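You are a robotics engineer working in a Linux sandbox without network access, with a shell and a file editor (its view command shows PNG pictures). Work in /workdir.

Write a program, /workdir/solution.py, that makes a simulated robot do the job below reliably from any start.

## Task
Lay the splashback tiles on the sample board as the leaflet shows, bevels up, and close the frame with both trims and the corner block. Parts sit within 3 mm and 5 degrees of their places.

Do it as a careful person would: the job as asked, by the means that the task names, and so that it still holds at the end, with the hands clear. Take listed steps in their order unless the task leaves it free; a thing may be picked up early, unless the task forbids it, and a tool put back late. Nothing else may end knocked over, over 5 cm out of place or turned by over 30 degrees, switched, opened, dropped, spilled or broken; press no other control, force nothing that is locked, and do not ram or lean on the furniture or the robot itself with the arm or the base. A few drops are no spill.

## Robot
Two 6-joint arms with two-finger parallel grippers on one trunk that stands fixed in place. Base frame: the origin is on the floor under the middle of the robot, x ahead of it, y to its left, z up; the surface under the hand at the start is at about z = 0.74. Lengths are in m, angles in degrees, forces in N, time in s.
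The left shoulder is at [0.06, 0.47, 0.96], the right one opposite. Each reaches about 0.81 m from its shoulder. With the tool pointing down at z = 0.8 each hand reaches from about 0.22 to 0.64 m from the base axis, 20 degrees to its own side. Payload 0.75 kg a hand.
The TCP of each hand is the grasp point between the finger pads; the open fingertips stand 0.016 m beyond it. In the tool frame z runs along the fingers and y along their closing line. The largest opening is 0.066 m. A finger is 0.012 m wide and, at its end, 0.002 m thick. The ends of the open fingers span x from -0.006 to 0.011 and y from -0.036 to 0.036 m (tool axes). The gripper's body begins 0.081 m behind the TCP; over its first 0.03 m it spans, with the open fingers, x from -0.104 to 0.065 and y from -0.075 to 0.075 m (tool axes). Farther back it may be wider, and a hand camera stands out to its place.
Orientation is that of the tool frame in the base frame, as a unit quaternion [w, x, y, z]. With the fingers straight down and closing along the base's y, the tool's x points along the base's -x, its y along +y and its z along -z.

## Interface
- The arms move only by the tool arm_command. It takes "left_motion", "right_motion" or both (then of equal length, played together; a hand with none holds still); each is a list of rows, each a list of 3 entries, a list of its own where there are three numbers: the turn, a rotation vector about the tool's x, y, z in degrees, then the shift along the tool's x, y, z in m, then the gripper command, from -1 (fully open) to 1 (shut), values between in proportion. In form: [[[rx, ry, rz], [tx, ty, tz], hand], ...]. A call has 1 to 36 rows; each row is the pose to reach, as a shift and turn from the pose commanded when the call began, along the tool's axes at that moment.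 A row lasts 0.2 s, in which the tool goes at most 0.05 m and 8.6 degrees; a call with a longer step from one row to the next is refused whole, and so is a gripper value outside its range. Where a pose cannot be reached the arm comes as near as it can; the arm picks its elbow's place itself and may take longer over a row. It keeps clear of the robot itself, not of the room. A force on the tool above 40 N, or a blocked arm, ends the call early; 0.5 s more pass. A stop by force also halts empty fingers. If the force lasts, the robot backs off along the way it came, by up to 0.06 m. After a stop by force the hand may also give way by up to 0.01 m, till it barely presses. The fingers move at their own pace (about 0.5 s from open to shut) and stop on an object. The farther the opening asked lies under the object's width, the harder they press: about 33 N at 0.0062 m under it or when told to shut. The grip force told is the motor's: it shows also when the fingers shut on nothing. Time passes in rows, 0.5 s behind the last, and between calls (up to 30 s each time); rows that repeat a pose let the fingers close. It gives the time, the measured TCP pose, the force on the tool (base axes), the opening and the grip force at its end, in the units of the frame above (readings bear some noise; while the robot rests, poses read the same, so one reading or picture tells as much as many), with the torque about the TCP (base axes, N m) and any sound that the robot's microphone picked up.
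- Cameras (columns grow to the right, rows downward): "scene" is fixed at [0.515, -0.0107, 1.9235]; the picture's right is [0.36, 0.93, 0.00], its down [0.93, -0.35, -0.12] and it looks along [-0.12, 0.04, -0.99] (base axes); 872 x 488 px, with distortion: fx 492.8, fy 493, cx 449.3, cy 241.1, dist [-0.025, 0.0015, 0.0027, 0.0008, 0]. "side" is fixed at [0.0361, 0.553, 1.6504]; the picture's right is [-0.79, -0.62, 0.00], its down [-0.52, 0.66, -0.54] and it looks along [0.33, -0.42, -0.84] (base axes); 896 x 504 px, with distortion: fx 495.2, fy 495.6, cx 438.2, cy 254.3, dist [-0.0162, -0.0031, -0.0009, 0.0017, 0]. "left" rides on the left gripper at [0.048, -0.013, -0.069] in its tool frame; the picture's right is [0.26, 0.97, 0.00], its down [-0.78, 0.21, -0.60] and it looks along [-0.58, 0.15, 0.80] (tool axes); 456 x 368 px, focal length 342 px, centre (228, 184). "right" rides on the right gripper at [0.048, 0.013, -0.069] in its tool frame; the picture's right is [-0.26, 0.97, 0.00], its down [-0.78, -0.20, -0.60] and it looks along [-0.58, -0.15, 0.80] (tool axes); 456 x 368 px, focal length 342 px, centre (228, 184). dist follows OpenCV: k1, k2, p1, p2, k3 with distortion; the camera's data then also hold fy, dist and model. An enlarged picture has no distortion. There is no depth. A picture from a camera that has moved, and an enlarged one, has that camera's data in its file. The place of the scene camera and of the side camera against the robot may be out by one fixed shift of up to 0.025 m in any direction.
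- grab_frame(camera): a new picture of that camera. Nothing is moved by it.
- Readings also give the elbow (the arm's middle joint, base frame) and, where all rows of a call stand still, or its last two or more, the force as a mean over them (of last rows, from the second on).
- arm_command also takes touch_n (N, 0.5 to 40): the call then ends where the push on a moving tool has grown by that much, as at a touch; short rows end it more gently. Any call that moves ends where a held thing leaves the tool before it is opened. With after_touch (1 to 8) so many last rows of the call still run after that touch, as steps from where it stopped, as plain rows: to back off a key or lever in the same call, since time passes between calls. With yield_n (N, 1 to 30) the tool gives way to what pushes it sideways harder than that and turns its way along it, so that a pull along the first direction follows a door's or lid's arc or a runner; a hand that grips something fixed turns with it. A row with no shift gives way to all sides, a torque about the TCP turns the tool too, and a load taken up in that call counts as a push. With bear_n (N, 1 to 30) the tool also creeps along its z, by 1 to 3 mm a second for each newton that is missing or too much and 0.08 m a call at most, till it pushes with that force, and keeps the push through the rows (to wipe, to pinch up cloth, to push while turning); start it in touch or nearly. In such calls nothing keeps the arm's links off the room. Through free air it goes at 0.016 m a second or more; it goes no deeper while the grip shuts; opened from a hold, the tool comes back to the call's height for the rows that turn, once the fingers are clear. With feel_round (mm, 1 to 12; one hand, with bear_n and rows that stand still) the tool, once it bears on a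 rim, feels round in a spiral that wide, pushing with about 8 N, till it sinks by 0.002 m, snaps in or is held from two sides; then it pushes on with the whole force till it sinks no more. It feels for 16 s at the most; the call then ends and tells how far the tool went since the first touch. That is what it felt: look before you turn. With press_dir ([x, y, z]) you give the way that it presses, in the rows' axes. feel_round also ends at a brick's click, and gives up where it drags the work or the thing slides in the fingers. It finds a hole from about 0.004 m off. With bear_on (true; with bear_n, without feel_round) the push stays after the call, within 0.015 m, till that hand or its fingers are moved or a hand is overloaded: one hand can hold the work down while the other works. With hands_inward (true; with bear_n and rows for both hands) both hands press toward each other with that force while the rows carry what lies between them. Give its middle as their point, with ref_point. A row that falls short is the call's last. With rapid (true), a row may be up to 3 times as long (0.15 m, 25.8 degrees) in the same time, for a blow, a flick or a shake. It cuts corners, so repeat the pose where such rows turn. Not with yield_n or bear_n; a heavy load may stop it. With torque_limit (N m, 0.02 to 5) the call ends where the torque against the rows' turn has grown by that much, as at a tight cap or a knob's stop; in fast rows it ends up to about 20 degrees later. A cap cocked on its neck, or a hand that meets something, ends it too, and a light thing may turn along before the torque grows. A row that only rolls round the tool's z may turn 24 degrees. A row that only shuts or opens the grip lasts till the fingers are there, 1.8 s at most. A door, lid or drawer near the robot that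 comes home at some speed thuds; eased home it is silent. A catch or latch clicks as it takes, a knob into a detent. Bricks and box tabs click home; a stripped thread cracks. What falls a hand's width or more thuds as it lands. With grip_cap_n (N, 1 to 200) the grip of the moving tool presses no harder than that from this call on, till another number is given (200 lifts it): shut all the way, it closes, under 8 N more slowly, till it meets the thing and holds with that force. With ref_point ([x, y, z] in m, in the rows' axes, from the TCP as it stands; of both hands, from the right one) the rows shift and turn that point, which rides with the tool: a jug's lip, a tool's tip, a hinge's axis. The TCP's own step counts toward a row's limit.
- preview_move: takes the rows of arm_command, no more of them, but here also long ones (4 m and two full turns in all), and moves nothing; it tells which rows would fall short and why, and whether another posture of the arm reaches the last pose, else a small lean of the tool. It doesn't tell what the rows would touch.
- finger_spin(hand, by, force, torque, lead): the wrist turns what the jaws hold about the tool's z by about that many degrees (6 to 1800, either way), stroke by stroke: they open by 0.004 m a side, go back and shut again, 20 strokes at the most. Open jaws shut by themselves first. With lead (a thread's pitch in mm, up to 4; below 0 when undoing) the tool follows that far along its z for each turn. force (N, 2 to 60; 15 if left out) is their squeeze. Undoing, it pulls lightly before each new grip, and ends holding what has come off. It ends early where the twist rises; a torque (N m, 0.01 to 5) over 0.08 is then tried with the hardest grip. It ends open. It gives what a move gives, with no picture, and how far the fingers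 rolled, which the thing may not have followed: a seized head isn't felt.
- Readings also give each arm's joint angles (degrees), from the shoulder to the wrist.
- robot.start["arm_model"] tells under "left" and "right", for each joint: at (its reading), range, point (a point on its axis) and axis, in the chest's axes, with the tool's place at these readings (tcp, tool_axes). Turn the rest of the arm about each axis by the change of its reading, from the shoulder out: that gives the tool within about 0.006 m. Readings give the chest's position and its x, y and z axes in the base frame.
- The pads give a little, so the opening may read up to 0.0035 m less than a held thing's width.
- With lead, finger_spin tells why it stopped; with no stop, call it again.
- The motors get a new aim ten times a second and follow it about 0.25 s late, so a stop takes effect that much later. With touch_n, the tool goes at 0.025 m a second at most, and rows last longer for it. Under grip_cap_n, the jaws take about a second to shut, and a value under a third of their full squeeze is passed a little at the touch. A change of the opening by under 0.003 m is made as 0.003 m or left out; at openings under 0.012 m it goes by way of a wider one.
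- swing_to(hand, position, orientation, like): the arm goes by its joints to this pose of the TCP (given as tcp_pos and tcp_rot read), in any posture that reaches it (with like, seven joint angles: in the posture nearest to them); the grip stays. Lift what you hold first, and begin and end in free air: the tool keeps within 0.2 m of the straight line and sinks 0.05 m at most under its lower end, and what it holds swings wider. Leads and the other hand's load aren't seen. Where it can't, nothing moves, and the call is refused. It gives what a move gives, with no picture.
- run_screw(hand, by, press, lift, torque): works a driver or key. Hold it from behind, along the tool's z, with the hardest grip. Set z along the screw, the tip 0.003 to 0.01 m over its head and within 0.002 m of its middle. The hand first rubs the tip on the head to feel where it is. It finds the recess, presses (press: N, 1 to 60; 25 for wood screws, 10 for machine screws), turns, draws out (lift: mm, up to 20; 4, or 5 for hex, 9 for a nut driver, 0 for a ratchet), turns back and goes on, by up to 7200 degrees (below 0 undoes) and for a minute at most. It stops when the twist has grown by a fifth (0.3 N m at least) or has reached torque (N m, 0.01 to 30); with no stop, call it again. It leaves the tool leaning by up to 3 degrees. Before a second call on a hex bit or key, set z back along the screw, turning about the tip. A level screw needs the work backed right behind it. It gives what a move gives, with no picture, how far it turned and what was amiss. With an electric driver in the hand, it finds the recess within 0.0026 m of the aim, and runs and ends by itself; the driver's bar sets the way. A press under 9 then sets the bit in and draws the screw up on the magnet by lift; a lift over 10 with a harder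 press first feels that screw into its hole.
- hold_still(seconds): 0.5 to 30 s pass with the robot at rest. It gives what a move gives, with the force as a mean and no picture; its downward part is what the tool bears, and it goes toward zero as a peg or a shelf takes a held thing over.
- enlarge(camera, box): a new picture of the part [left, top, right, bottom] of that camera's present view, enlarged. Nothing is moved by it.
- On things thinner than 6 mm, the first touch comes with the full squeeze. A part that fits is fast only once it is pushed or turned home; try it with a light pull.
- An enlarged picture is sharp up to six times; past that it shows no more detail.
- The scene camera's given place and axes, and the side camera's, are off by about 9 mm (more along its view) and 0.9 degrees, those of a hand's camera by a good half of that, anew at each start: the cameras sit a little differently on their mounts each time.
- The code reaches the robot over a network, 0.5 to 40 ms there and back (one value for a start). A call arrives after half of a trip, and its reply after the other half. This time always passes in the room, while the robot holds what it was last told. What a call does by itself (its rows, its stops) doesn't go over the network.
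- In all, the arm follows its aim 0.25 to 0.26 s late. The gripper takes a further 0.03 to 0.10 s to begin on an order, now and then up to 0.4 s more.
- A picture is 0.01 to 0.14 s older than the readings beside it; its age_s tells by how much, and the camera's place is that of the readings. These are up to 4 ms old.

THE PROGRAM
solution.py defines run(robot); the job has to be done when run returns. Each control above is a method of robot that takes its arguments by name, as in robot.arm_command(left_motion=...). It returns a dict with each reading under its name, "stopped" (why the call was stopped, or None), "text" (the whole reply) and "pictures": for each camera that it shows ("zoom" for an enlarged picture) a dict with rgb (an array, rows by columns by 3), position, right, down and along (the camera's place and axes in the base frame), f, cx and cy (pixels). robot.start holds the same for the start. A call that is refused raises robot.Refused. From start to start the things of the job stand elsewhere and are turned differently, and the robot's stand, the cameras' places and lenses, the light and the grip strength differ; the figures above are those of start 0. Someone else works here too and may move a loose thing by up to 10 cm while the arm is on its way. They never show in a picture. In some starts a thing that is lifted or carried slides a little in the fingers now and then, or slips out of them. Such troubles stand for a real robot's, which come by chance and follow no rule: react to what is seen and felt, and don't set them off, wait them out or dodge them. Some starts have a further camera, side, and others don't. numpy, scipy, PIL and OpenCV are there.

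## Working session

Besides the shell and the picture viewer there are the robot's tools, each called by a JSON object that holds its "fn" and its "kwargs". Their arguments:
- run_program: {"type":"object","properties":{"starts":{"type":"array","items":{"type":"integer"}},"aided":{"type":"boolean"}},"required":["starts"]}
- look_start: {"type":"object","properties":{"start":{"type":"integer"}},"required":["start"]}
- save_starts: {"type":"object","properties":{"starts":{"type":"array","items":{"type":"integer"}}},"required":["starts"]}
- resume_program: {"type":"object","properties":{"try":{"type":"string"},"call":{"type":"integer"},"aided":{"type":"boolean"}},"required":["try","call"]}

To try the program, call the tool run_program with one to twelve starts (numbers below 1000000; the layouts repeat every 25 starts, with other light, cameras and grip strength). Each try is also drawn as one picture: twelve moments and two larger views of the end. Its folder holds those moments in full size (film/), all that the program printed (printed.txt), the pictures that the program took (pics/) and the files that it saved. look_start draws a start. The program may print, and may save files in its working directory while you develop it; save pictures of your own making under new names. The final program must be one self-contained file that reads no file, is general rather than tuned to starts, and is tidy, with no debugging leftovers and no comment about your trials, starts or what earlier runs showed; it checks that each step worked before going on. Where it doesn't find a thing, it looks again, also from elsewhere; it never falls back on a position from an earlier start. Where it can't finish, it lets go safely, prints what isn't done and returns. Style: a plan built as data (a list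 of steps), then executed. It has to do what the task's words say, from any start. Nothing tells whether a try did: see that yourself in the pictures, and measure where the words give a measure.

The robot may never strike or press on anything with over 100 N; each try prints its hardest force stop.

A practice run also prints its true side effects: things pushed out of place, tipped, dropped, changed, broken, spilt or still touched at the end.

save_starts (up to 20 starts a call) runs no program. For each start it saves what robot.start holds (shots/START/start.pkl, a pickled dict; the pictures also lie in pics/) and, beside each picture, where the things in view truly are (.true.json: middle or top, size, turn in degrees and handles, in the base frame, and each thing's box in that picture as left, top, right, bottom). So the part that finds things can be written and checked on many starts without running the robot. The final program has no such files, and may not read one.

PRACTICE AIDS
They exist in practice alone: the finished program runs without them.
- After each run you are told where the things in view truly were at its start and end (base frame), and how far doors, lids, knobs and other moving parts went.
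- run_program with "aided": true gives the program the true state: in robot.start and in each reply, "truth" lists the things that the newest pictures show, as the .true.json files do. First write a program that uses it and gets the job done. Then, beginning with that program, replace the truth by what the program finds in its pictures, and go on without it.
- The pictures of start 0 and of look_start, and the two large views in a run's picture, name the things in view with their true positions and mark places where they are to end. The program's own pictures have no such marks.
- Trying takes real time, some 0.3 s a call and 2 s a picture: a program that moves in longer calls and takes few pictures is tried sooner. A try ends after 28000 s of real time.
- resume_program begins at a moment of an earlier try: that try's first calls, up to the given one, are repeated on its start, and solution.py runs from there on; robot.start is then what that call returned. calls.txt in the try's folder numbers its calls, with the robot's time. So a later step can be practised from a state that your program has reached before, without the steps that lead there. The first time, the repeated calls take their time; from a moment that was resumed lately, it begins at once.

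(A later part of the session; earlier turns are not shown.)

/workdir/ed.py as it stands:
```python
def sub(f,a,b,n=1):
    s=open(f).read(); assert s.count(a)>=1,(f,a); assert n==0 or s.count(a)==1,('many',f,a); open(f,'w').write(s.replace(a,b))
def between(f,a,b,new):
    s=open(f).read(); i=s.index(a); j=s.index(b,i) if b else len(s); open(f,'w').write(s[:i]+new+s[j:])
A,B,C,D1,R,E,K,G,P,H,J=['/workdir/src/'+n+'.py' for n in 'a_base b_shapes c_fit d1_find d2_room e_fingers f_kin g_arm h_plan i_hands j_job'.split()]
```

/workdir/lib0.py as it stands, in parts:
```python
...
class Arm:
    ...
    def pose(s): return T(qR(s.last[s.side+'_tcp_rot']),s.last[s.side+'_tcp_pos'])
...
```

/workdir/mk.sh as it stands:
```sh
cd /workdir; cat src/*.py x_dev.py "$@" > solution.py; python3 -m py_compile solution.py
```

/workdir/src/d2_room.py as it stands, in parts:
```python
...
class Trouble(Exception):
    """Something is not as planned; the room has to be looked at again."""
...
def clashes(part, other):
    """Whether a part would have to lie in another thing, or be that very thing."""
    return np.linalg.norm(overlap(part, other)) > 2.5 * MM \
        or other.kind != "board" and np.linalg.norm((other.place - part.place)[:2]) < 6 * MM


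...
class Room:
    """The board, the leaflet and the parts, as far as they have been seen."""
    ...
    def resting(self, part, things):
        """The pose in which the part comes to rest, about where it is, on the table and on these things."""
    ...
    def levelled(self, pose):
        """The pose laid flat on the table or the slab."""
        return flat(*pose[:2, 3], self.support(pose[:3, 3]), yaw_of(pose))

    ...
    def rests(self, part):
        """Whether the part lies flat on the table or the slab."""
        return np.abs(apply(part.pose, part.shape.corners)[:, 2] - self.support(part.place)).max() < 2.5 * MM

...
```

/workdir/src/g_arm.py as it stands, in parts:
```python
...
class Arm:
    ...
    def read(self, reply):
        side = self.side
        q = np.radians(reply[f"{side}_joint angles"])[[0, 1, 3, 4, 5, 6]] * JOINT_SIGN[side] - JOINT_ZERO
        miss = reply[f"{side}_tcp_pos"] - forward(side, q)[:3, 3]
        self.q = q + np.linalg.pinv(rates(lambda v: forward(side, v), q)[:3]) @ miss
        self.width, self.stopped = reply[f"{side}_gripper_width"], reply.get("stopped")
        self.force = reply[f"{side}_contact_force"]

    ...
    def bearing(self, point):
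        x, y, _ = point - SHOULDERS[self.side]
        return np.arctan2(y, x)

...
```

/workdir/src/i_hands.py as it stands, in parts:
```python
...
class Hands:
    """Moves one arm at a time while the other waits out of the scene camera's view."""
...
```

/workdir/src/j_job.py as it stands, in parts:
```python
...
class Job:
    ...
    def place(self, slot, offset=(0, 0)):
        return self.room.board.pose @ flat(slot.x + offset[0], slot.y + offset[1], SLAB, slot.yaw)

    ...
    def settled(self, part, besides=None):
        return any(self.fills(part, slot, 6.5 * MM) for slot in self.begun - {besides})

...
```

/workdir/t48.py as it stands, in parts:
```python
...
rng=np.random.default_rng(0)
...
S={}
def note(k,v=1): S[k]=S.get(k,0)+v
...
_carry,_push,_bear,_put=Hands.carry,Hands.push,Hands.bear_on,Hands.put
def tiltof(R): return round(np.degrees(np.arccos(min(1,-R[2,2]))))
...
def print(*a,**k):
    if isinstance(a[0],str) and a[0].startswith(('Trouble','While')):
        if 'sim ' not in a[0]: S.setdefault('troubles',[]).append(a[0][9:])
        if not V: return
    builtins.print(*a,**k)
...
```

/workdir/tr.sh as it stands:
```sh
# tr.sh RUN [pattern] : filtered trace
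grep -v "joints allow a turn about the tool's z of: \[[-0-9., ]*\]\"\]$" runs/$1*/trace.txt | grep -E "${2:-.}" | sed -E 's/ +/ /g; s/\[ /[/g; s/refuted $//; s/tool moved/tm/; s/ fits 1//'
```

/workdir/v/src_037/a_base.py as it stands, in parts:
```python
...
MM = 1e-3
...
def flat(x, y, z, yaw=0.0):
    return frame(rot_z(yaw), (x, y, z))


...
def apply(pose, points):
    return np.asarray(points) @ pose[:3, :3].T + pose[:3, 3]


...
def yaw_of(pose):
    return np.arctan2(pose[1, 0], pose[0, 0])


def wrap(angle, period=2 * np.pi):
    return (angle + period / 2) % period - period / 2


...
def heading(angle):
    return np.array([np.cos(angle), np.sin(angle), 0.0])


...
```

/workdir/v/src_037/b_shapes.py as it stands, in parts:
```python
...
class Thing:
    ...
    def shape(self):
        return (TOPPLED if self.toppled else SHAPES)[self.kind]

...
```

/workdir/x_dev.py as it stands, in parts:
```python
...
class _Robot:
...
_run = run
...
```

```bash
cd /workdir && cat simr.sh; f=$(grep -o "[a-z0-9]*\.py" simr.sh | head -1); cat $f | cut -c1-200
```

```text
# simr.sh FROM TO : randomised offline sims on two cores
seq $1 $2 | xargs -P2 -n5 timeout 3000 python3 t48.py >> v/simr.txt 2>&1
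from devlib import *
import sys,time
rng=np.random.default_rng(0)
V=len(sys.argv)>1 and sys.argv[1]=='v'
S={}
def note(k,v=1): S[k]=S.get(k,0)+v
def follow(self,path,opening=None,free=True):
    path=np.array(path); note('calls'); note('rows',len(path))
    over=np.maximum(JOINT_LOW-path,path-JOINT_HIGH).max(0)/DEG
    if over.max()>1.0: S.setdefault('over',[]).append((int(over.argmax()),round(over.max(),1)))
    if opening is not None: self.opening=opening; self.width=opening
    if J.room.leaflet is not None and len(path):
        G=lambda q:min(J.room.headroom(apply(self.tool_at(q),J.hands.outline(self))),body_gap(self,q,J.hands.outline(self))); h=min(G(q) for q in path); S['head']=min(S.get('head',999),round(h*1e3))
        bx=min(np.max([0.185-p[:,0],p[:,1]+0.54,-0.73-p[:,1],p[:,2]-0.15],0).min() for p in (apply(inverse(J.room.board.pose)@self.tool_at(q),J.hands.outline(self)) for q in path)); S['box']=min(S.get
        if False:
            import traceback
            k=int(np.argmin([np.max([0.185-p[:,0],p[:,1]+0.54,-0.73-p[:,1],p[:,2]-0.15],0).min() for p in (apply(inverse(J.room.board.pose)@self.tool_at(q),J.hands.outline(self)) for q in path)]))
            p=apply(inverse(J.room.board.pose)@self.tool_at(path[k]),J.hands.outline(self)); i=np.max([0.185-p[:,0],p[:,1]+0.54,-0.73-p[:,1],p[:,2]-0.15],0).argmin()
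            print('   !! box',round(bx*1e3),self.side,[f.name for f in traceback.extract_stack()[-6:-1]],k,len(path),p[i].round(3),i,round(G(path[k])*1e3))
        if h<2*MM and V:
            import traceback
            print('   !! head',round(h*1e3),self.side,[f.name for f in traceback.extract_stack()[-6:-1]],'load',self.load and self.load.kind,'from',self.tool[:3,3].round(3),'to',self.tool_at(path[-1])
    self.q=np.clip(path[-1],JOINT_LOW-DEG,JOINT_HIGH+0.6*DEG); self.aim=self.q
Arm.follow=follow; Arm.settle=lambda *a,**k:None
def fingers(self,o): self.opening=o; self.width=o+9*MM if self.load is None and o<self.width else o; note('calls')
Arm.set_fingers=fingers
def swing(self,q): self.q=self.aim=q; note('calls')
Arm.swing=swing
def look(self,arm,part=None,guesses=(),rough=False):
    note('looks')
    if part:
        part.pose=guesses[0][0].copy()
        c=arm.tool@arm.mount; l=apply(inverse(c),part.place); px=342*l[:2]/l[2]
        if part is not arm.load and (abs(px[0])>170 or abs(px[1])>150): S.setdefault('offview',[]).append((part.kind,px.round().tolist()))
    return True
Hands.look=look; Room.refine=lambda *a:None; Hands.picture=lambda *a:None
fit_mount=lambda shots,m:(m,1.0)
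import devlib; devlib.fit_mount=fit_mount
class NoFit:
    def refutes(s,p): return False
devlib.fit=lambda *a,**k:NoFit(); Hands.glance=lambda *a:(None,(None,None,None)); Arm.rock=lambda *a:None; Arm.nudge=lambda *a:None
def survey(self,points=None): self.stale=False; note('surveys' if points is None else 'views')
Room.survey=survey
_carry,_push,_bear,_put=Hands.carry,Hands.push,Hands.bear_on,Hands.put
def tiltof(R): return round(np.degrees(np.arccos(min(1,-R[2,2]))))
def carry(self,plan):
    note('relay' if len(plan.spots)==1 and not plan.spots[0].drop else 'carry'); p0=plan.part.place.copy(); _carry(self,plan)
    if not plan.spots[0].drop: plan.part.pose=plan.part.pose@flat(*rng.normal(0,0.7*MM,2),0,rng.normal(0,0.5*DEG))
    S['maxcost']=max(S.get('maxcost',0),round(float(plan.cost),1))
    if V: print('  carry',plan.arm.side,plan.part.kind,(p0[:2]*1e3).round(),'->',(apply(inverse(J.room.board.pose),plan.part.place)[:2]*1e3).round(1),'cost %.1f'%plan.cost,'tilt',tiltof(plan.grip),'of
def push(self,stroke,ahead,expected):
    tile=stroke.part; note('push'); _push(self,stroke,ahead,expected); tile.pose=shifted(tile.pose@flat(*rng.normal(0,0.4*MM,2),0,rng.normal(0,0.4*DEG)),ahead*rng.normal(0,0.7*MM))
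    for a,b in 6*list(itertools.permutations([t for t in J.room.things if t is J.room.board or np.linalg.norm(t.place-tile.place)<0.12],2)):
        if a is not J.room.board: a.pose=shifted(a.pose,overlap(a,b)/2)
    S['pushcost']=max(S.get('pushcost',0),round(float(stroke.cost),1))
    if V: print('    push',stroke.arm.side,(stroke.shift[:2]*1e3).round(1),'cost %.1f'%stroke.cost,'tilt',tiltof(stroke.start),'lean %.2f flat %.2f'%(stroke.start[:3,2]@ahead,stroke.start[:3,0]@ahead)
def bear(self,stroke):
    r=_bear(self,stroke)
    if np.abs(stroke.shift[:2]).max()>0:
        note('drag'); p=min(J.room.parts,key=lambda t:t.shape.solids[0].depth(apply(inverse(t.pose),apply(stroke.start,TIP)))*-1)
        if V: print('  drag',p.kind,p.place[:2].round(3),stroke.shift.round(3),tiltof(stroke.start))
    return 0.0
Hands.carry,Hands.push,Hands.bear_on=carry,push,bear

def scatter(part,near,lo,hi,anywhere):
    R=J.room
    for _ in range(40):
        p=near+heading(rng.uniform(0,7))*rng.uniform(lo,hi); lv=R.support(p)
        pose=flat(p[0],p[1],lv,yaw_of(part.pose)+anywhere*rng.normal(0,0.6))
        c=apply(pose,part.shape.corners)
        if (anywhere or lv==TABLE_Z) and c[:,0].min()>R.front-0.01 and min(np.hypot(*(p-s)[:2]) for s in SHOULDERS.values())<0.735 and all(R.support(k)==lv for k in c) and J.planner.gap(part,pose)>(0.
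            part.pose=pose; return True
    return False
_inspect=Hands.inspect
def inspect(self,arm,part,rot):
    if rng.random()<0.04:
        loose=[p for p in J.room.parts if J.aside(p)]
        p=part if rng.random()<0.5 or not loose else loose[rng.integers(len(loose))]
        if J.aside(p) and scatter(p,p.place,0.04,0.1,False):
            note('moved')
            if V: print('   moved',p.kind,p.place[:2])
            if p is part: raise Trouble('sim moved')
    _inspect(self,arm,part,rot)
def put(self,arm,spots):
    if rng.random()<SLIP:
        part=arm.load; u=rng.random()
        if scatter(part,part.place*(1-u)+spots[0].pose[:3,3]*u,0,0.02,True):
            note('slips'); arm.load=None
            if V: print('   slip',part.kind,part.place[:2])
            raise Trouble('sim slip')
    _put(self,arm,spots)
Hands.inspect,Hands.put=inspect,put
import builtins
def print(*a,**k):
    if isinstance(a[0],str) and a[0].startswith(('Trouble','While')):
        if 'sim ' not in a[0]: S.setdefault('troubles',[]).append(a[0][9:])
        if not V: return
    builtins.print(*a,**k)
devlib.print=print
for seed in [int(a) for a in sys.argv[1+V:]]:
    s=seed%25; rng=np.random.default_rng(seed); SLIP=0.15*(rng.random()<0.4)
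    S.clear(); J=Job(Fake(s)); leaf,th=pickle.load(open(f'v/room{s}.pkl','rb')); th=[Thing(*t) for t in th]
    if s==16: th[-1].pose=flat(0.4,-0.55,TABLE_Z)
    sh=np.r_[rng.uniform(-22,22,2),0]*MM; snap=np.r_[np.round((th[0].place[:2]-(0.0145,0.0))/0.05)*0.05+(0.0145,-0.0015),0]-th[0].place*(1,1,0)
    for t in th: t.pose=shifted(t.pose,sh+snap)
    leaf=shifted(leaf,sh+snap)
    for a in J.hands.arms: a.errors[:6]=rng.normal(0,[0.8,0.4,0.4,1.8,1.8,1.8])*DEG; a.errors[6:9]=sh+np.r_[rng.normal(0,3,2),0]*MM
    R=J.room; R.leaflet,R.board,R.parts=leaf,th[0],th[1:]; R.clutter=[Prism(apply(R.board.pose@flat(0.265,-0.635,0,-8*DEG),np.c_[rectangle(0,0,0.09,0.135),np.zeros(4)])[:,:2],0,0.9,'neutral')]; R.fron
    t0=time.time(); ok=all(J.do(st) for st in PLAN); J.let_go()
    for k in ('surveys','rows','box','looks','views'): S.pop(k,0)
    print(seed,'OK' if ok and not J.unfinished(SLOTS) else 'FAIL','t %.0f'%(time.time()-t0),str(S).replace("'","")[:330],flush=True)
    if not ok: pickle.dump((R.camera,R.leaflet,R.front,[(t.kind,t.pose,t.toppled) for t in R.things],[(a.mount,a.errors,a.doubt,a.edges,a.calibrated) for a in J.hands.arms],R.clutter),open(f'v/fail{se
    if ok and J.unfinished(SLOTS):
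        print('UNFIN',[(k,[ (J.misfit(p,J.place(sl)).mean(0)/MM).round(1) for p in R.parts if J.fills(p,sl,9*MM)]) for k,sl in enumerate(SLOTS)])
        pickle.dump((R.camera,R.leaflet,R.front,[(t.kind,t.pose,t.toppled) for t in R.things],[(a.mount,a.errors,a.doubt,a.edges,a.calibrated) for a in J.hands.arms],R.clutter),open(f'v/fail{seed}.pkl
```

```bash
cd /workdir && python3 - <<'EOF'
s=open('t48.py').read()
head,tail=s.split('for seed in [int(a)')
extra='''
def rerest(p):
    R=J.room; below=[t for t in R.things if t is not p and (t is R.board or t.place[2]<p.place[2]-1.5*MM)]
    p.pose=R.resting(p,below)
    if R.rests(p): p.pose=R.levelled(p.pose)
def survey(self,points=None):
    self.stale=False
    for p in sorted(self.parts,key=lambda p:p.place[2]):
        if not self.rests(p) and not J.settled(p): rerest(p)
Room.survey=survey
def look(self,arm,part=None,guesses=(),rough=False):
    if part: part.pose=(guesses[0][0] if part is arm.load or J.room.rests(part) else part.pose).copy()
    return True
Hands.look=look
def put(self,arm,spots):
    if rng.random()<0.13 and S.get('slips',0)<4:
        part=arm.load; old=part.pose
        for _ in range(6):
            u=rng.random(); p=old[:3,3]*(1-u)+spots[0].pose[:3,3]*u+np.r_[rng.normal(0,0.012,2),0]+0.06*np.sin(np.pi*u)*heading(arm.bearing(old[:3,3]))*rng.random()
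            part.pose=flat(p[0],p[1],0.79,yaw_of(old)+u*wrap(yaw_of(spots[0].pose)-yaw_of(old),np.pi)+rng.normal(0,0.3)); rerest(part)
            if not J.room.rests(part) and part.pose[2,2]>0.9: break
        if part.pose[2,2]>0.9 and apply(part.pose,part.shape.corners)[:,0].min()>J.room.front-0.01 and not any(clashes(part,o) for o in J.room.things if o is not part):
            note('slips'); note('askew',int(not J.room.rests(part))); arm.load=None
            if V: print('   slip',part.kind,part.place/MM,tiltof(-part.pose))
            raise Trouble('sim slip')
        part.pose=old
    _put(self,arm,spots)
Hands.put=put
'''
open('t79.py','w').write(head+extra+'for seed in [int(a)'+tail)
EOF
rm -f v/simd.txt; time (seq 1000 1015 | xargs -P2 -n2 timeout 560 python3 t79.py >> v/simd.txt 2>&1); cut -c1-260 v/simd.txt
```

```text
1000 OK t 27 {calls: 453, head: -1, carry: 20, maxcost: 3.6, push: 21, pushcost: 1.4, relay: 2, slips: 3, askew: 3}
1002 OK t 38 {calls: 447, head: 4, carry: 20, maxcost: 2.7, push: 16, pushcost: 2.2, relay: 5, slips: 2, askew: 2, moved: 1, drag: 1}
1001 OK t 35 {calls: 434, head: 12, carry: 20, maxcost: 3.5, push: 18, pushcost: 1.8, slips: 4, askew: 4, relay: 2, moved: 2, drag: 1}
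1003 OK t 43 {calls: 527, head: 44, carry: 20, maxcost: 4.0, push: 25, pushcost: 1.5, relay: 6, slips: 3, askew: 3, moved: 1, drag: 1}
1004 OK t 34 {calls: 471, head: 12, carry: 21, maxcost: 6.0, push: 19, pushcost: 0.6, relay: 5, slips: 4, askew: 3, moved: 3}
1005 OK t 27 {calls: 404, head: 8, carry: 19, maxcost: 4.0, push: 18, pushcost: 1.7, relay: 1, slips: 1, askew: 1, moved: 2}
1006 OK t 54 {calls: 558, head: 32, carry: 20, maxcost: 5.7, push: 28, pushcost: 1.8, relay: 4, slips: 3, askew: 3, drag: 3}
1007 OK t 31 {calls: 468, head: 24, carry: 18, maxcost: 4.3, push: 25, pushcost: 1.8, drag: 2, slips: 1, askew: 1}
1008 OK t 58 {calls: 441, head: 10, carry: 20, maxcost: 4.6, push: 19, pushcost: 1.5, relay: 2, moved: 4, slips: 2, askew: 1, drag: 1}
1010 OK t 47 {calls: 530, head: 24, carry: 21, maxcost: 4.6, push: 24, pushcost: 1.1, relay: 4, slips: 3, askew: 3, drag: 3, moved: 1}
1009 OK t 51 {calls: 519, head: 3, carry: 21, slips: 4, askew: 4, maxcost: 5.0, push: 27, pushcost: 1.6, relay: 3}
1011 OK t 32 {calls: 434, head: 10, carry: 20, slips: 2, askew: 2, drag: 1, maxcost: 3.5, push: 18, pushcost: 1.5, relay: 2, moved: 1}
1014 OK t 61 {calls: 413, head: 18, carry: 20, maxcost: 2.5, push: 17, pushcost: 2.3, slips: 3, askew: 3, moved: 1, relay: 1}
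1012 OK t 109 {calls: 441, head: 1, carry: 20, maxcost: 2.4, push: 16, pushcost: 1.2, slips: 4, askew: 3, drag: 3, relay: 2}
1015 OK t 54 {calls: 467, head: 0, carry: 18, maxcost: 4.5, push: 23, pushcost: 1.6, relay: 2, slips: 2, askew: 1, drag: 2, moved: 2}
1013 OK t 31 {calls: 406, head: 6, carry: 20, maxcost: 2.0, push: 16, pushcost: 1.7, relay: 3, moved: 2, slips: 2, askew: 1}
real	6m15.248s
user	12m10.039s
sys	0m0.548s
```

```bash
cd /workdir && awk 'length>120' src/*.py; bash mk.sh && cp -r src v/src_042 && (nohup sh -c 'seq 1016 1075 | xargs -P1 -n3 timeout 1500 python3 t79.py >> v/simd.txt 2>&1' >/dev/null 2>&1 &) ; echo started
```

```text
started
```

{"fn": "run_program", "kwargs": {"starts": [16]}}

```text
start 16: the program ran to its end; ended at 1338 s after 890 calls; force stops 0; side effects: none; picture: runs/042_start16/film.png
truly, at the start (base frame, m): black tile middle [0.437, 0.366, 0.745], turned 87.0 degrees; black tile middle [0.446, 0.114, 0.745], turned -87.0 degrees; black tile middle [0.341, -0.51, 0.745], turned 3.0 degrees; grey half tile middle [0.525, -0.409, 0.745], turned 22.0 degrees; grey tile middle [0.355, 0.157, 0.745], turned -116.0 degrees; grey tile middle [0.521, 0.248, 0.745], turned -84.0 degrees; grey half tile middle [0.366, -0.409, 0.745], turned -111.0 degrees; black tile middle [0.667, 0.142, 0.745], turned -142.0 degrees; green tile middle [0.379, -0.657, 0.745], turned 39.0 degrees; black tile middle [0.713, 0.275, 0.745], turned -130.0 degrees; grey half tile middle [0.613, -0.623, 0.745], turned -115.0 degrees; grey tile middle [0.442, 0.251, 0.745], turned -90.0 degrees; grey tile middle [0.558, 0.106, 0.745], turned -101.0 degrees; grey half tile middle [0.444, -0.483, 0.745], turned -12.0 degrees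; short oak trim middle [0.648, -0.505, 0.747], turned 18.0 degrees; long oak trim middle [0.332, -0.085, 0.747], turned -84.0 degrees
truly, at the end (base frame, m): black tile middle [0.59, -0.248, 0.757], turned 90.0 degrees; black tile middle [0.59, -0.15, 0.757], turned -90.0 degrees; black tile middle [0.59, -0.051, 0.757], turned -90.0 degrees; grey half tile middle [0.541, -0.026, 0.757], turned 90.0 degrees; grey tile middle [0.541, -0.099, 0.757], turned -90.0 degrees; grey tile middle [0.541, -0.199, 0.757], turned -90.0 degrees; grey half tile middle [0.442, -0.274, 0.757], turned 180.0 degrees; black tile middle [0.491, -0.249, 0.757], turned -90.0 degrees; green tile middle [0.492, -0.149, 0.757], turned 90.0 degrees; black tile middle [0.492, -0.05, 0.757], turned 90.0 degrees; grey half tile middle [0.442, -0.026, 0.757], turned -89.0 degrees; grey tile middle [0.442, -0.2, 0.757], turned -90.0 degrees; grey tile middle [0.442, -0.1, 0.757], turned -89.0 degrees; grey half tile middle [0.54, -0.274, 0.757], turned 0.0 degrees; short oak trim middle [0.515, -0.307, 0.759], turned 0.0 degrees; long oak trim middle [0.407, -0.15, 0.759], turned -90.0 degrees
[142 s, call 78] Trouble: the black tile is not where it should be.
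[164 s, call 101] Trouble: the right arm was stopped: stopped in row 5 (right hand): the held thing left the tool; the commanded pose is now the measured one.
[956 s, call 616] Trouble: the right arm was stopped: stopped in row 13 (right hand): the held thing left the tool; the commanded pose is now the measured one.
[1338 s, call 890] All tiles are laid and the frame is closed.
cpu 130 s
```

{"fn": "resume_program", "kwargs": {"try": "041_start16", "call": 54}}

```text
start 16: the program ran to its end; ended at 99 s after 0 calls; force stops 0; side effects: none; picture: runs/043_start16/film.png
truly, at the start (base frame, m): black tile middle [0.437, 0.366, 0.745], turned 87.0 degrees; black tile middle [0.446, 0.114, 0.745], turned -87.0 degrees; black tile middle [0.341, -0.51, 0.745], turned 3.0 degrees; grey half tile middle [0.525, -0.409, 0.745], turned 22.0 degrees; grey tile middle [0.355, 0.157, 0.745], turned -116.0 degrees; grey tile middle [0.521, 0.248, 0.745], turned -84.0 degrees; grey half tile middle [0.366, -0.409, 0.745], turned -111.0 degrees; black tile middle [0.667, 0.142, 0.745], turned -142.0 degrees; green tile middle [0.379, -0.657, 0.745], turned 39.0 degrees; black tile middle [0.713, 0.275, 0.745], turned -130.0 degrees; grey half tile middle [0.613, -0.623, 0.745], turned -115.0 degrees; grey tile middle [0.442, 0.251, 0.745], turned -90.0 degrees; grey tile middle [0.558, 0.106, 0.745], turned -101.0 degrees; grey half tile middle [0.444, -0.483, 0.745], turned -12.0 degrees; short oak trim middle [0.648, -0.505, 0.747], turned 18.0 degrees; long oak trim middle [0.332, -0.085, 0.747], turned -84.0 degrees
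truly, at the end (base frame, m): black tile middle [0.437, 0.366, 0.745], turned 87.0 degrees; black tile middle [0.446, 0.114, 0.745], turned -87.0 degrees; black tile middle [0.472, -0.431, 0.75], turned -32.0 degrees; grey half tile middle [0.525, -0.409, 0.745], turned 22.0 degrees; grey tile middle [0.355, 0.157, 0.745], turned -116.0 degrees; grey tile middle [0.521, 0.248, 0.745], turned -84.0 degrees; grey half tile middle [0.366, -0.409, 0.745], turned -111.0 degrees; black tile middle [0.667, 0.142, 0.745], turned -142.0 degrees; green tile middle [0.379, -0.657, 0.745], turned 39.0 degrees; black tile middle [0.713, 0.275, 0.745], turned -130.0 degrees; grey half tile middle [0.613, -0.623, 0.745], turned -115.0 degrees; grey tile middle [0.442, 0.251, 0.745], turned -90.0 degrees; grey tile middle [0.558, 0.106, 0.745], turned -101.0 degrees; grey half tile middle [0.444, -0.483, 0.745], turned -12.0 degrees; short oak trim middle [0.648, -0.505, 0.747], turned 18.0 degrees; long oak trim middle [0.332, -0.085, 0.747], turned -84.0 degrees
Traceback (most recent call last):
  File "solution.py", line 2363, in run
    try: _run(_Robot(robot))
         ~~~~^^^^^^^^^^^^^^^
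  File "solution.py", line 2226, in run
    job = Job(robot)
  File "solution.py", line 2359, in Job
    _J = _Job(robot); return _J
  File "solution.py", line 2040, in __init__
    self.room = Room(robot)
                ~~~~^^^^^^^
  File "solution.py", line 706, in __init__
    self.robot, self.whole = robot, View(robot.start["pictures"]["scene"])
                                         ~~~~~~~~~~~~~~~~~~~~~~~^^^^^^^^^
KeyError: 'scene'

cpu 0 s
```

```bash
cd /workdir && grep -n "class _Robot" -A8 x_dev.py | cut -c1-200; tail -12 x_dev.py | cut -c1-200; cut -c1-200 v/simd.txt | grep -v " OK " ; wc -l v/simd.txt
```

```text
12:class _Robot:
13-    def __init__(s, r): s.r = r; s.start = r.start; s.Refused = r.Refused; _S["truth"] = r.start.get("truth", [])
14-    def __getattr__(s, name):
15-        def call(**k):
16-            _S["n"] += 1
17-            if _S["n"] > _MAXCALLS or _S.get("troubles", 0) > _MAXTROUBLES: raise KeyError("dev abort")
18-            r = getattr(s.r, name)(**k)
19-            _S["clock"] = r.get("clock", _S["clock"])
20-            if r.get("truth"): _S["truth"] = r["truth"]
_Job = Job
def Job(robot):
    global _J
    _J = _Job(robot); return _J
_run = run
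def run(robot):
    t0 = time.process_time()
    try: _run(_Robot(robot))
    except Exception:
        builtins.print(traceback.format_exc()[-700:] if 'dev abort' not in traceback.format_exc() else 'dev abort')
    finally:
        pickle.dump(_PICS, open("pics.pkl", "wb")); builtins.print("cpu %.0f s" % (time.process_time() - t0))
1048 FAIL t 34 {calls: 339, head: 7, carry: 17, maxcost: 2.8, push: 15, pushcost: 0.3, relay: 1, slips: 2, askew: 2, moved: 2, troubles: [no grey tile can be reached., no grey tile can be reached., no
52 v/simd.txt
```

```bash
cd /workdir && python3 - <<'EOF'
from ed import *
sub('x_dev.py','''    try: _run(_Robot(robot))
''','''    robot.start.setdefault("pictures", {})
    if "scene" not in robot.start["pictures"]: robot.start["pictures"].update(robot.grab_frame(camera="scene")["pictures"])
    try: _run(_Robot(robot))
''')
EOF
bash mk.sh; python3 t79.py v 1048 2>&1 | grep -v "^    push" | tail -22 | cut -c1-170
```

```text
  carry left grey tile [497. 240.] -> [ -86.  -100.5] cost 1.0 tilt 22 off 0
  carry left grey tile [457. 365.] -> [ -94.5 -201.9] cost 2.7 tilt 43 off -13
  carry right half tile [ 437. -251.] -> [ -86.3 -275. ] cost 0.6 tilt 0 off 0
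  carry left black tile [266. 413.] -> [-134.2  -53.6] cost 1.0 tilt 0 off 0
   moved short trim [ 0.5  -0.53]
  carry right green tile [ 292. -409.] -> [-135.4 -151.7] cost 0.9 tilt 0 off 0
  carry left black tile [645. 251.] -> [-149.7 -250.5] cost 2.8 tilt 43 off -13
  carry right half tile [ 663. -328.] -> [-176.9  -45.3] cost 2.1 tilt 22 off 0
  carry right half tile [ 414. -336.] -> [-175.5 -264.5] cost 0.6 tilt 0 off 0
  carry left grey tile [352. 394.] -> [-184.6 -102.6] cost 0.8 tilt 0 off 0
   slip grey tile [339.12 -40.38 754.73] 21
Trouble: sim slip.
  carry right long trim [282. -39.] -> [-109.5 -447.1] cost 0.0 tilt 0 off 0
Trouble: no grey tile can be reached.
Trouble: no grey tile can be reached.
Trouble: no grey tile can be reached.
Trouble: no grey tile can be reached.
Trouble: no grey tile can be reached.
Trouble: no grey tile can be reached.
Trouble: no grey tile can be reached.
Trouble: no grey tile can be reached.
1048 FAIL t 39 {calls: 339, head: 7, carry: 17, maxcost: 2.8, push: 15, pushcost: 0.3, relay: 1, slips: 2, askew: 2, moved: 2, troubles: [no grey tile can be reached., no
```

{"fn": "resume_program", "kwargs": {"try": "041_start16", "call": 54}}

```text
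start 16: the program ran to its end; ended at 952 s after 491 calls; force stops 0; side effects: panel tile3 is still touched; picture: runs/044_start16/film.png
truly, at the start (base frame, m): black tile middle [0.437, 0.366, 0.745], turned 87.0 degrees; black tile middle [0.446, 0.114, 0.745], turned -87.0 degrees; black tile middle [0.341, -0.51, 0.745], turned 3.0 degrees; grey half tile middle [0.525, -0.409, 0.745], turned 22.0 degrees; grey tile middle [0.355, 0.157, 0.745], turned -116.0 degrees; grey tile middle [0.521, 0.248, 0.745], turned -84.0 degrees; grey half tile middle [0.366, -0.409, 0.745], turned -111.0 degrees; black tile middle [0.667, 0.142, 0.745], turned -142.0 degrees; green tile middle [0.379, -0.657, 0.745], turned 39.0 degrees; black tile middle [0.713, 0.275, 0.745], turned -130.0 degrees; grey half tile middle [0.613, -0.623, 0.745], turned -115.0 degrees; grey tile middle [0.442, 0.251, 0.745], turned -90.0 degrees; grey tile middle [0.558, 0.106, 0.745], turned -101.0 degrees; grey half tile middle [0.444, -0.483, 0.745], turned -12.0 degrees; short oak trim middle [0.648, -0.505, 0.747], turned 18.0 degrees; long oak trim middle [0.332, -0.085, 0.747], turned -84.0 degrees
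truly, at the end (base frame, m): black tile middle [0.59, -0.05, 0.757], turned -90.0 degrees; black tile middle [0.59, -0.149, 0.757], turned -90.0 degrees; black tile middle [0.087, -0.185, 0.838], turned 89.0 degrees; grey half tile middle [0.525, -0.409, 0.745], turned 22.0 degrees; grey tile middle [0.355, 0.157, 0.745], turned -116.0 degrees; grey tile middle [0.521, 0.248, 0.745], turned -84.0 degrees; grey half tile middle [0.366, -0.409, 0.745], turned -111.0 degrees; black tile middle [0.667, 0.142, 0.745], turned -142.0 degrees; green tile middle [0.379, -0.657, 0.745], turned 39.0 degrees; black tile middle [0.713, 0.275, 0.745], turned -130.0 degrees; grey half tile middle [0.613, -0.623, 0.745], turned -115.0 degrees; grey tile middle [0.442, 0.251, 0.745], turned -90.0 degrees; grey tile middle [0.585, 0.271, 0.745], turned -90.0 degrees; grey half tile middle [0.444, -0.483, 0.745], turned -12.0 degrees; short oak trim middle [0.648, -0.505, 0.747], turned 18.0 degrees; long oak trim middle [0.371, -0.18, 0.747], turned -90.0 degrees
[327 s, call 108] Trouble: the left arm was stopped: stopped in row 6 (left hand): the held thing left the tool; the commanded pose is now the measured one.
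[444 s, call 176] Trouble: no black tile can be reached.
[444 s, call 188] Trouble: no black tile can be reached.
[444 s, call 200] Trouble: no black tile can be reached.
[566 s, call 252] Trouble: no black tile can be reached.
[582 s, call 268] Trouble: no black tile can be reached.
[582 s, call 280] Trouble: no black tile can be reached.
[850 s, call 422] Trouble: the black tile is not where it should be.
[952 s, call 490] Trouble: the black tile is not where it should be.
dev abort
cpu 246 s
```

```bash
cd /workdir && bash tr.sh 044_start16 "CARRY|PRINT|survey|BEAR_ON|bear_on|PUSH|take:|DO |set_down|look.*(False|raised)" | cut -c1-210 | head -70
```

```text
 0.0 0 DO ('prepare', [])
 105.1 14 survey: pics to #11; 16 parts, missing ['black tile']; laid: 
 188.3 45 DO ('lay', ['the black tile in row 1, place 1'])
 188.3 45 CARRY left black tile [439.3 364.3 740. ] cost 4.7 tilt 43 off 0 spots 77
 203.8 52 take: width 48.2 miss [0.6 -0.8 -0.5] rot [-0.3 -0.1 0. ] F [-5.2 3.5 2.7]
 216.3 57 set_down: True
 225.0 62 survey: pics to #25; 16 parts, missing ['black tile']; laid: 7:12.7,-2.7/0.6
 225.0 62 PUSH right black tile shift [39. 0.3 0. ] tilt 25 cost 0.2 expect slot[47.7 -2.8 -0. ] max 47.7
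 247.4 73 survey: pics to #27; 16 parts, missing ['black tile']; laid: 
 247.4 73 PUSH right black tile shift [39. 1.6 0. ] tilt 25 cost 0.3 expect slot[-16.3 -2.3 -0. ] max 16.3
 271.2 85 survey: pics to #29; 17 parts, missing []; laid: 0:-13.8,-3.2/1.4 0:-1.0,-0.5/0.8 black:b(-26.3_-50.4_21.4_|_-0.5_-1.8_90.8)
 271.2 85 CARRY left grey tile [561.1 105.7 740. ] cost 0.8 tilt 30 off 0 spots 120
 290.6 91 take: width 48.2 miss [1. -1.1 0.6] rot [-0.2 -0.4 -0.3] F [-5.3 2.1 1.3]
 297.0 96 set_down: True
 305.7 101 survey: pics to #33; 17 parts, missing []; laid: 0:-13.7,-2.8/1.4 0:-1.2,-0.4/0.8 black:b(-26.4_-50.3_22.1_|_-0.4_-1.7_90.8)
 305.7 101 CARRY left black tile [449.7 113.2 740. ] cost 0.0 tilt 0 off 0 spots 120
 325.0 107 take: width 48.2 miss [-1.4 1.2 -2.6] rot [0.5 0.3 0.1] F [0.5 -0.7 4.5]
 327.2 108 PRINT Trouble: the left arm was stopped: stopped in row 6 (left hand): the held thing left the tool; the commanded pose is now the measured one.
 334.1 124 survey: pics to #47; 17 parts, missing []; laid: 0:-13.8,-2.9/1.5 0:-1.2,-2.8/1.5 black:b(-26.4_-52.7_22.1_|_1.2_-3.7_91.5)
 334.1 124 CARRY left black tile [450.4 112.3 740. ] cost 0.0 tilt 0 off 0 spots 120
 359.1 130 take: width 48.2 miss [0.1 -0.4 0.7] rot [-0.1 -0.1 -0.3] F [-5.6 5.1 4.1]
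 369.4 138 set_down: True
 377.5 143 survey: pics to #52; 17 parts, missing []; laid: 0:-13.8,-2.6/1.4 0:-1.1,-0.4/0.8 black:b(-26.3_-50.3_21.6_|_-0.4_-1.8_90.8)
 377.5 143 CARRY left black tile [512.5 149.7 740. ] cost 0.0 tilt 0 off 0 spots 119
 397.6 149 take: width 48.2 miss [-2.3 0.9 -2.3] rot [0.4 0.4 -0.1] F [2.2 -1.7 6.1]
 404.5 156 set_down: True
 412.6 161 survey: pics to #56; 17 parts, missing []; laid: 0:-13.8,-2.7/1.4 0:-0.9,-0.3/0.8 black:b(-26.1_-50.2_21.1_|_0.6_-1.7_90.8)
 412.6 161 CARRY right long trim [335.4 -86.1 740. ] cost 0.1 tilt 0 off 0 spots 26
 432.3 167 take: width 14.9 miss [1.5 -0.1 0.2] rot [0.2 -0.2 0.1] F [-3.9 -6.4 2.1]
 437.4 171 set_down: True
 444.4 176 survey: pics to #60; 17 parts, missing []; laid: 0:-13.8,-2.7/1.4 0:-0.9,-0.3/0.8 black:b(-26.1_-50.2_21.1_|_0.6_-1.7_90.8)
 444.4 176 PRINT Trouble: no black tile can be reached.
 444.4 188 survey: pics to #72; 17 parts, missing []; laid: 0:-13.8,-3.0/1.4 0:-1.2,-2.9/1.3 black:b(-26.5_-52.8_22.1_|_-0.6_-3.1_91.3)
 444.4 188 PRINT Trouble: no black tile can be reached.
 444.4 200 survey: pics to #84; 17 parts, missing []; laid: 0:-13.8,-3.0/1.4 0:-1.4,-2.8/1.5 black:b(-26.7_-52.7_22.5_|_-1.1_-3.4_91.5)
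 444.4 200 PRINT Trouble: no black tile can be reached.
 444.4 212 survey: pics to #96; 17 parts, missing []; laid: 0:-13.8,-2.8/1.5 0:-1.4,-2.9/1.5 black:b(-26.7_-52.8_22.5_|_-1.1_-3.4_91.5)
 496.7 220 look#98 False share 0.94 of 634 tm [0. 0.1 0. ] [0. 0. 0.] 
 508.7 225 look#100 False share 0.87 of 359 tm [-0.4 0.2 0.1] [0. 0. 0.] 
 566.3 252 PRINT Trouble: no black tile can be reached.
 582.0 268 survey: pics to #122; 17 parts, missing []; laid: 0:-13.8,-2.7/1.5 0:-1.3,-2.9/1.4 black:b(-26.6_-52.8_22.3_|_-1.3_-3.1_91.4)
 582.0 268 PRINT Trouble: no black tile can be reached.
 582.0 280 survey: pics to #134; 17 parts, missing []; laid: 0:-13.8,-2.9/1.5 0:-3.1,-3.6/3.5 black:b(-28.4_-53.5_22.1_|_1.4_0.2_93.5)
 582.0 280 PRINT Trouble: no black tile can be reached.
 582.0 292 survey: pics to #146; 16 parts, missing ['black tile']; laid: 0:-13.8,-3.3/1.4
 692.6 342 PUSH right black tile shift [19. 4.8 0. ] tilt 25 cost 0.8 expect slot[1.2 0.7 -0. ] max 1.2
 718.7 356 survey: pics to #164; 17 parts, missing []; laid: 0:0.9,-0.9/0.1
 718.7 356 PUSH right black tile shift [0.2 5.6 0. ] tilt 25 cost 0.3 expect slot[1.2 0.7 -0. ] max 1.2
 736.5 367 survey: pics to #166; 17 parts, missing []; laid: 0:0.9,1.0/0.1
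 736.5 367 DO ('lay', ['the black tile in row 1, place 2'])
 736.5 367 CARRY left black tile [512.5 150.9 740. ] cost 1.1 tilt 0 off 0 spots 1
 762.8 373 take: width 48.2 miss [-1.6 -0.2 -2.6] rot [0.1 0.2 -0.2] F [-0.4 1. 3.3]
 770.0 378 set_down: True
 777.5 383 survey: pics to #170; 17 parts, missing []; laid: 0:0.9,0.9/0.1
 777.5 383 CARRY right black tile [349.4 31.8 740. ] cost 1.0 tilt 12 off 0 spots 85
 787.6 389 take: width 48.2 miss [-0.5 0.4 -0.1] rot [0. 0. 0.1] F [0.9 1.7 7.6]
 793.6 393 set_down: True
 802.0 398 survey: pics to #174; 17 parts, missing []; laid: 0:0.9,1.1/0.1 1:-16.6,-2.7/-0.3
 802.0 398 PUSH right black tile shift [21.8 3.3 0. ] tilt 25 cost 0.2 expect slot[1.2 0.7 -0. ] max 1.2
 819.0 408 survey: pics to #176; 17 parts, missing []; laid: 0:0.9,1.1/0.1 1:0.9,-2.0/0.0
 819.0 408 PUSH right black tile shift [0.2 6.7 0. ] tilt 25 cost 0.2 expect slot[1.2 0.7 -0. ] max 1.2
 837.8 420 survey: pics to #178; 17 parts, missing []; laid: 0:0.9,0.8/0.1 1:0.7,1.3/-0.2
 837.8 420 DO ('lay', ['the black tile in row 1, place 3'])
 849.8 422 look#179 False fits 8 share 0.37 of 83 tm [0. 0.4 -0.1] [-0. 0. 0.] black tile [31. 0.] [58. 25.] vs guess [0. 0. 0. 0. -0. -0.] b(-368.6 375.4 0.0 | -0.0 -0.0 89.9) 
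 849.8 422 PRINT Trouble: the black tile is not where it should be.
 857.8 438 survey: pics to #191; 16 parts, missing ['black tile']; laid: 0:1.0,0.8/0.1 1:0.7,1.2/-0.3
 952.2 490 look#208 False fits 8 share 0.53 of 114 tm [-0. 0.2 -0. ] [0. 0. 0.] black tile [31. 0.] [58. 26.] vs guess [0. 0. 0. 0. 0. 0.] b(-370.8 301.4 5.7 | -0.1 -6.6 92.3) 
 952.2 490 PRINT Trouble: the black tile is not where it should be.
```

```bash
cd /workdir && wc -l src/*.py && grep -c " OK " v/simd.txt; grep -v " OK " v/simd.txt | tail; ps aux | grep t79 | head -3; ls | tr '\n' ' '
```

```text
   105 src/a_base.py
   163 src/b_shapes.py
   249 src/c_fit.py
    80 src/d1_find.py
   338 src/d2_room.py
    73 src/e_fingers.py
    50 src/f_kin.py
   187 src/g_arm.py
   375 src/h_plan.py
   346 src/i_hands.py
   266 src/j_job.py
  2232 total
75
1048 FAIL t 34 {calls: 339, head: 7, carry: 17, maxcost: 2.8, push: 15, pushcost: 0.3, relay: 1, slips: 2, askew: 2, moved: 2, troubles: [no grey tile can be reached., no grey tile can be reached., no grey tile can be reached., no grey tile can be reached., no grey tile can be reached., no grey tile can be reached., no grey tile can be reached
agent    15987  0.0  0.0   4320  2640 ?        S    22:21   0:00 grep t79
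NOTES.md __pycache__ dev_board0.py devlib.py e1.py e2.py e3.py e4.py e5.py e6.py e7.py ed.py lib0.py mk.sh mont.py mont2.py pics runs shots show.py simall.sh simr.sh sm.py solution.py src start0 t1.py t10.py t11.py t12.py t13.py t14.py t15.py t16.py t17.py t18.py t19.py t2.py t20.py t21.py t22.py t23.py t24.py t25.py t26.py t27.py t28.py t29.py t3.py t30.py t31.py t32.py t33.py t34.py t35.py t36.py t37.py t38.py t39.py t4.py t40.py t41.py t42.py t43.py t44.py t45.py t46.py t47.py t48.py t49.py t5.py t50.py t51.py t52.py t53.py t54.py t55.py t56.py t57.py t58.py t59.py t6.py t60.py t61.py t62.py t63.py t64.py t65.py t66.py t67.py t68.py t69.py t7.py t70.py t71.py t72.py t73.py t74.py t75.py t76.py t77.py t78.py t79.py t8.py t9.py thr.py tr.sh v x1.py x2.py x3.py x4.py x_body.py x_common.py x_dev.py x_drop.py x_drop2.py x_drop3.py x_exp.py x_pins.py 
```

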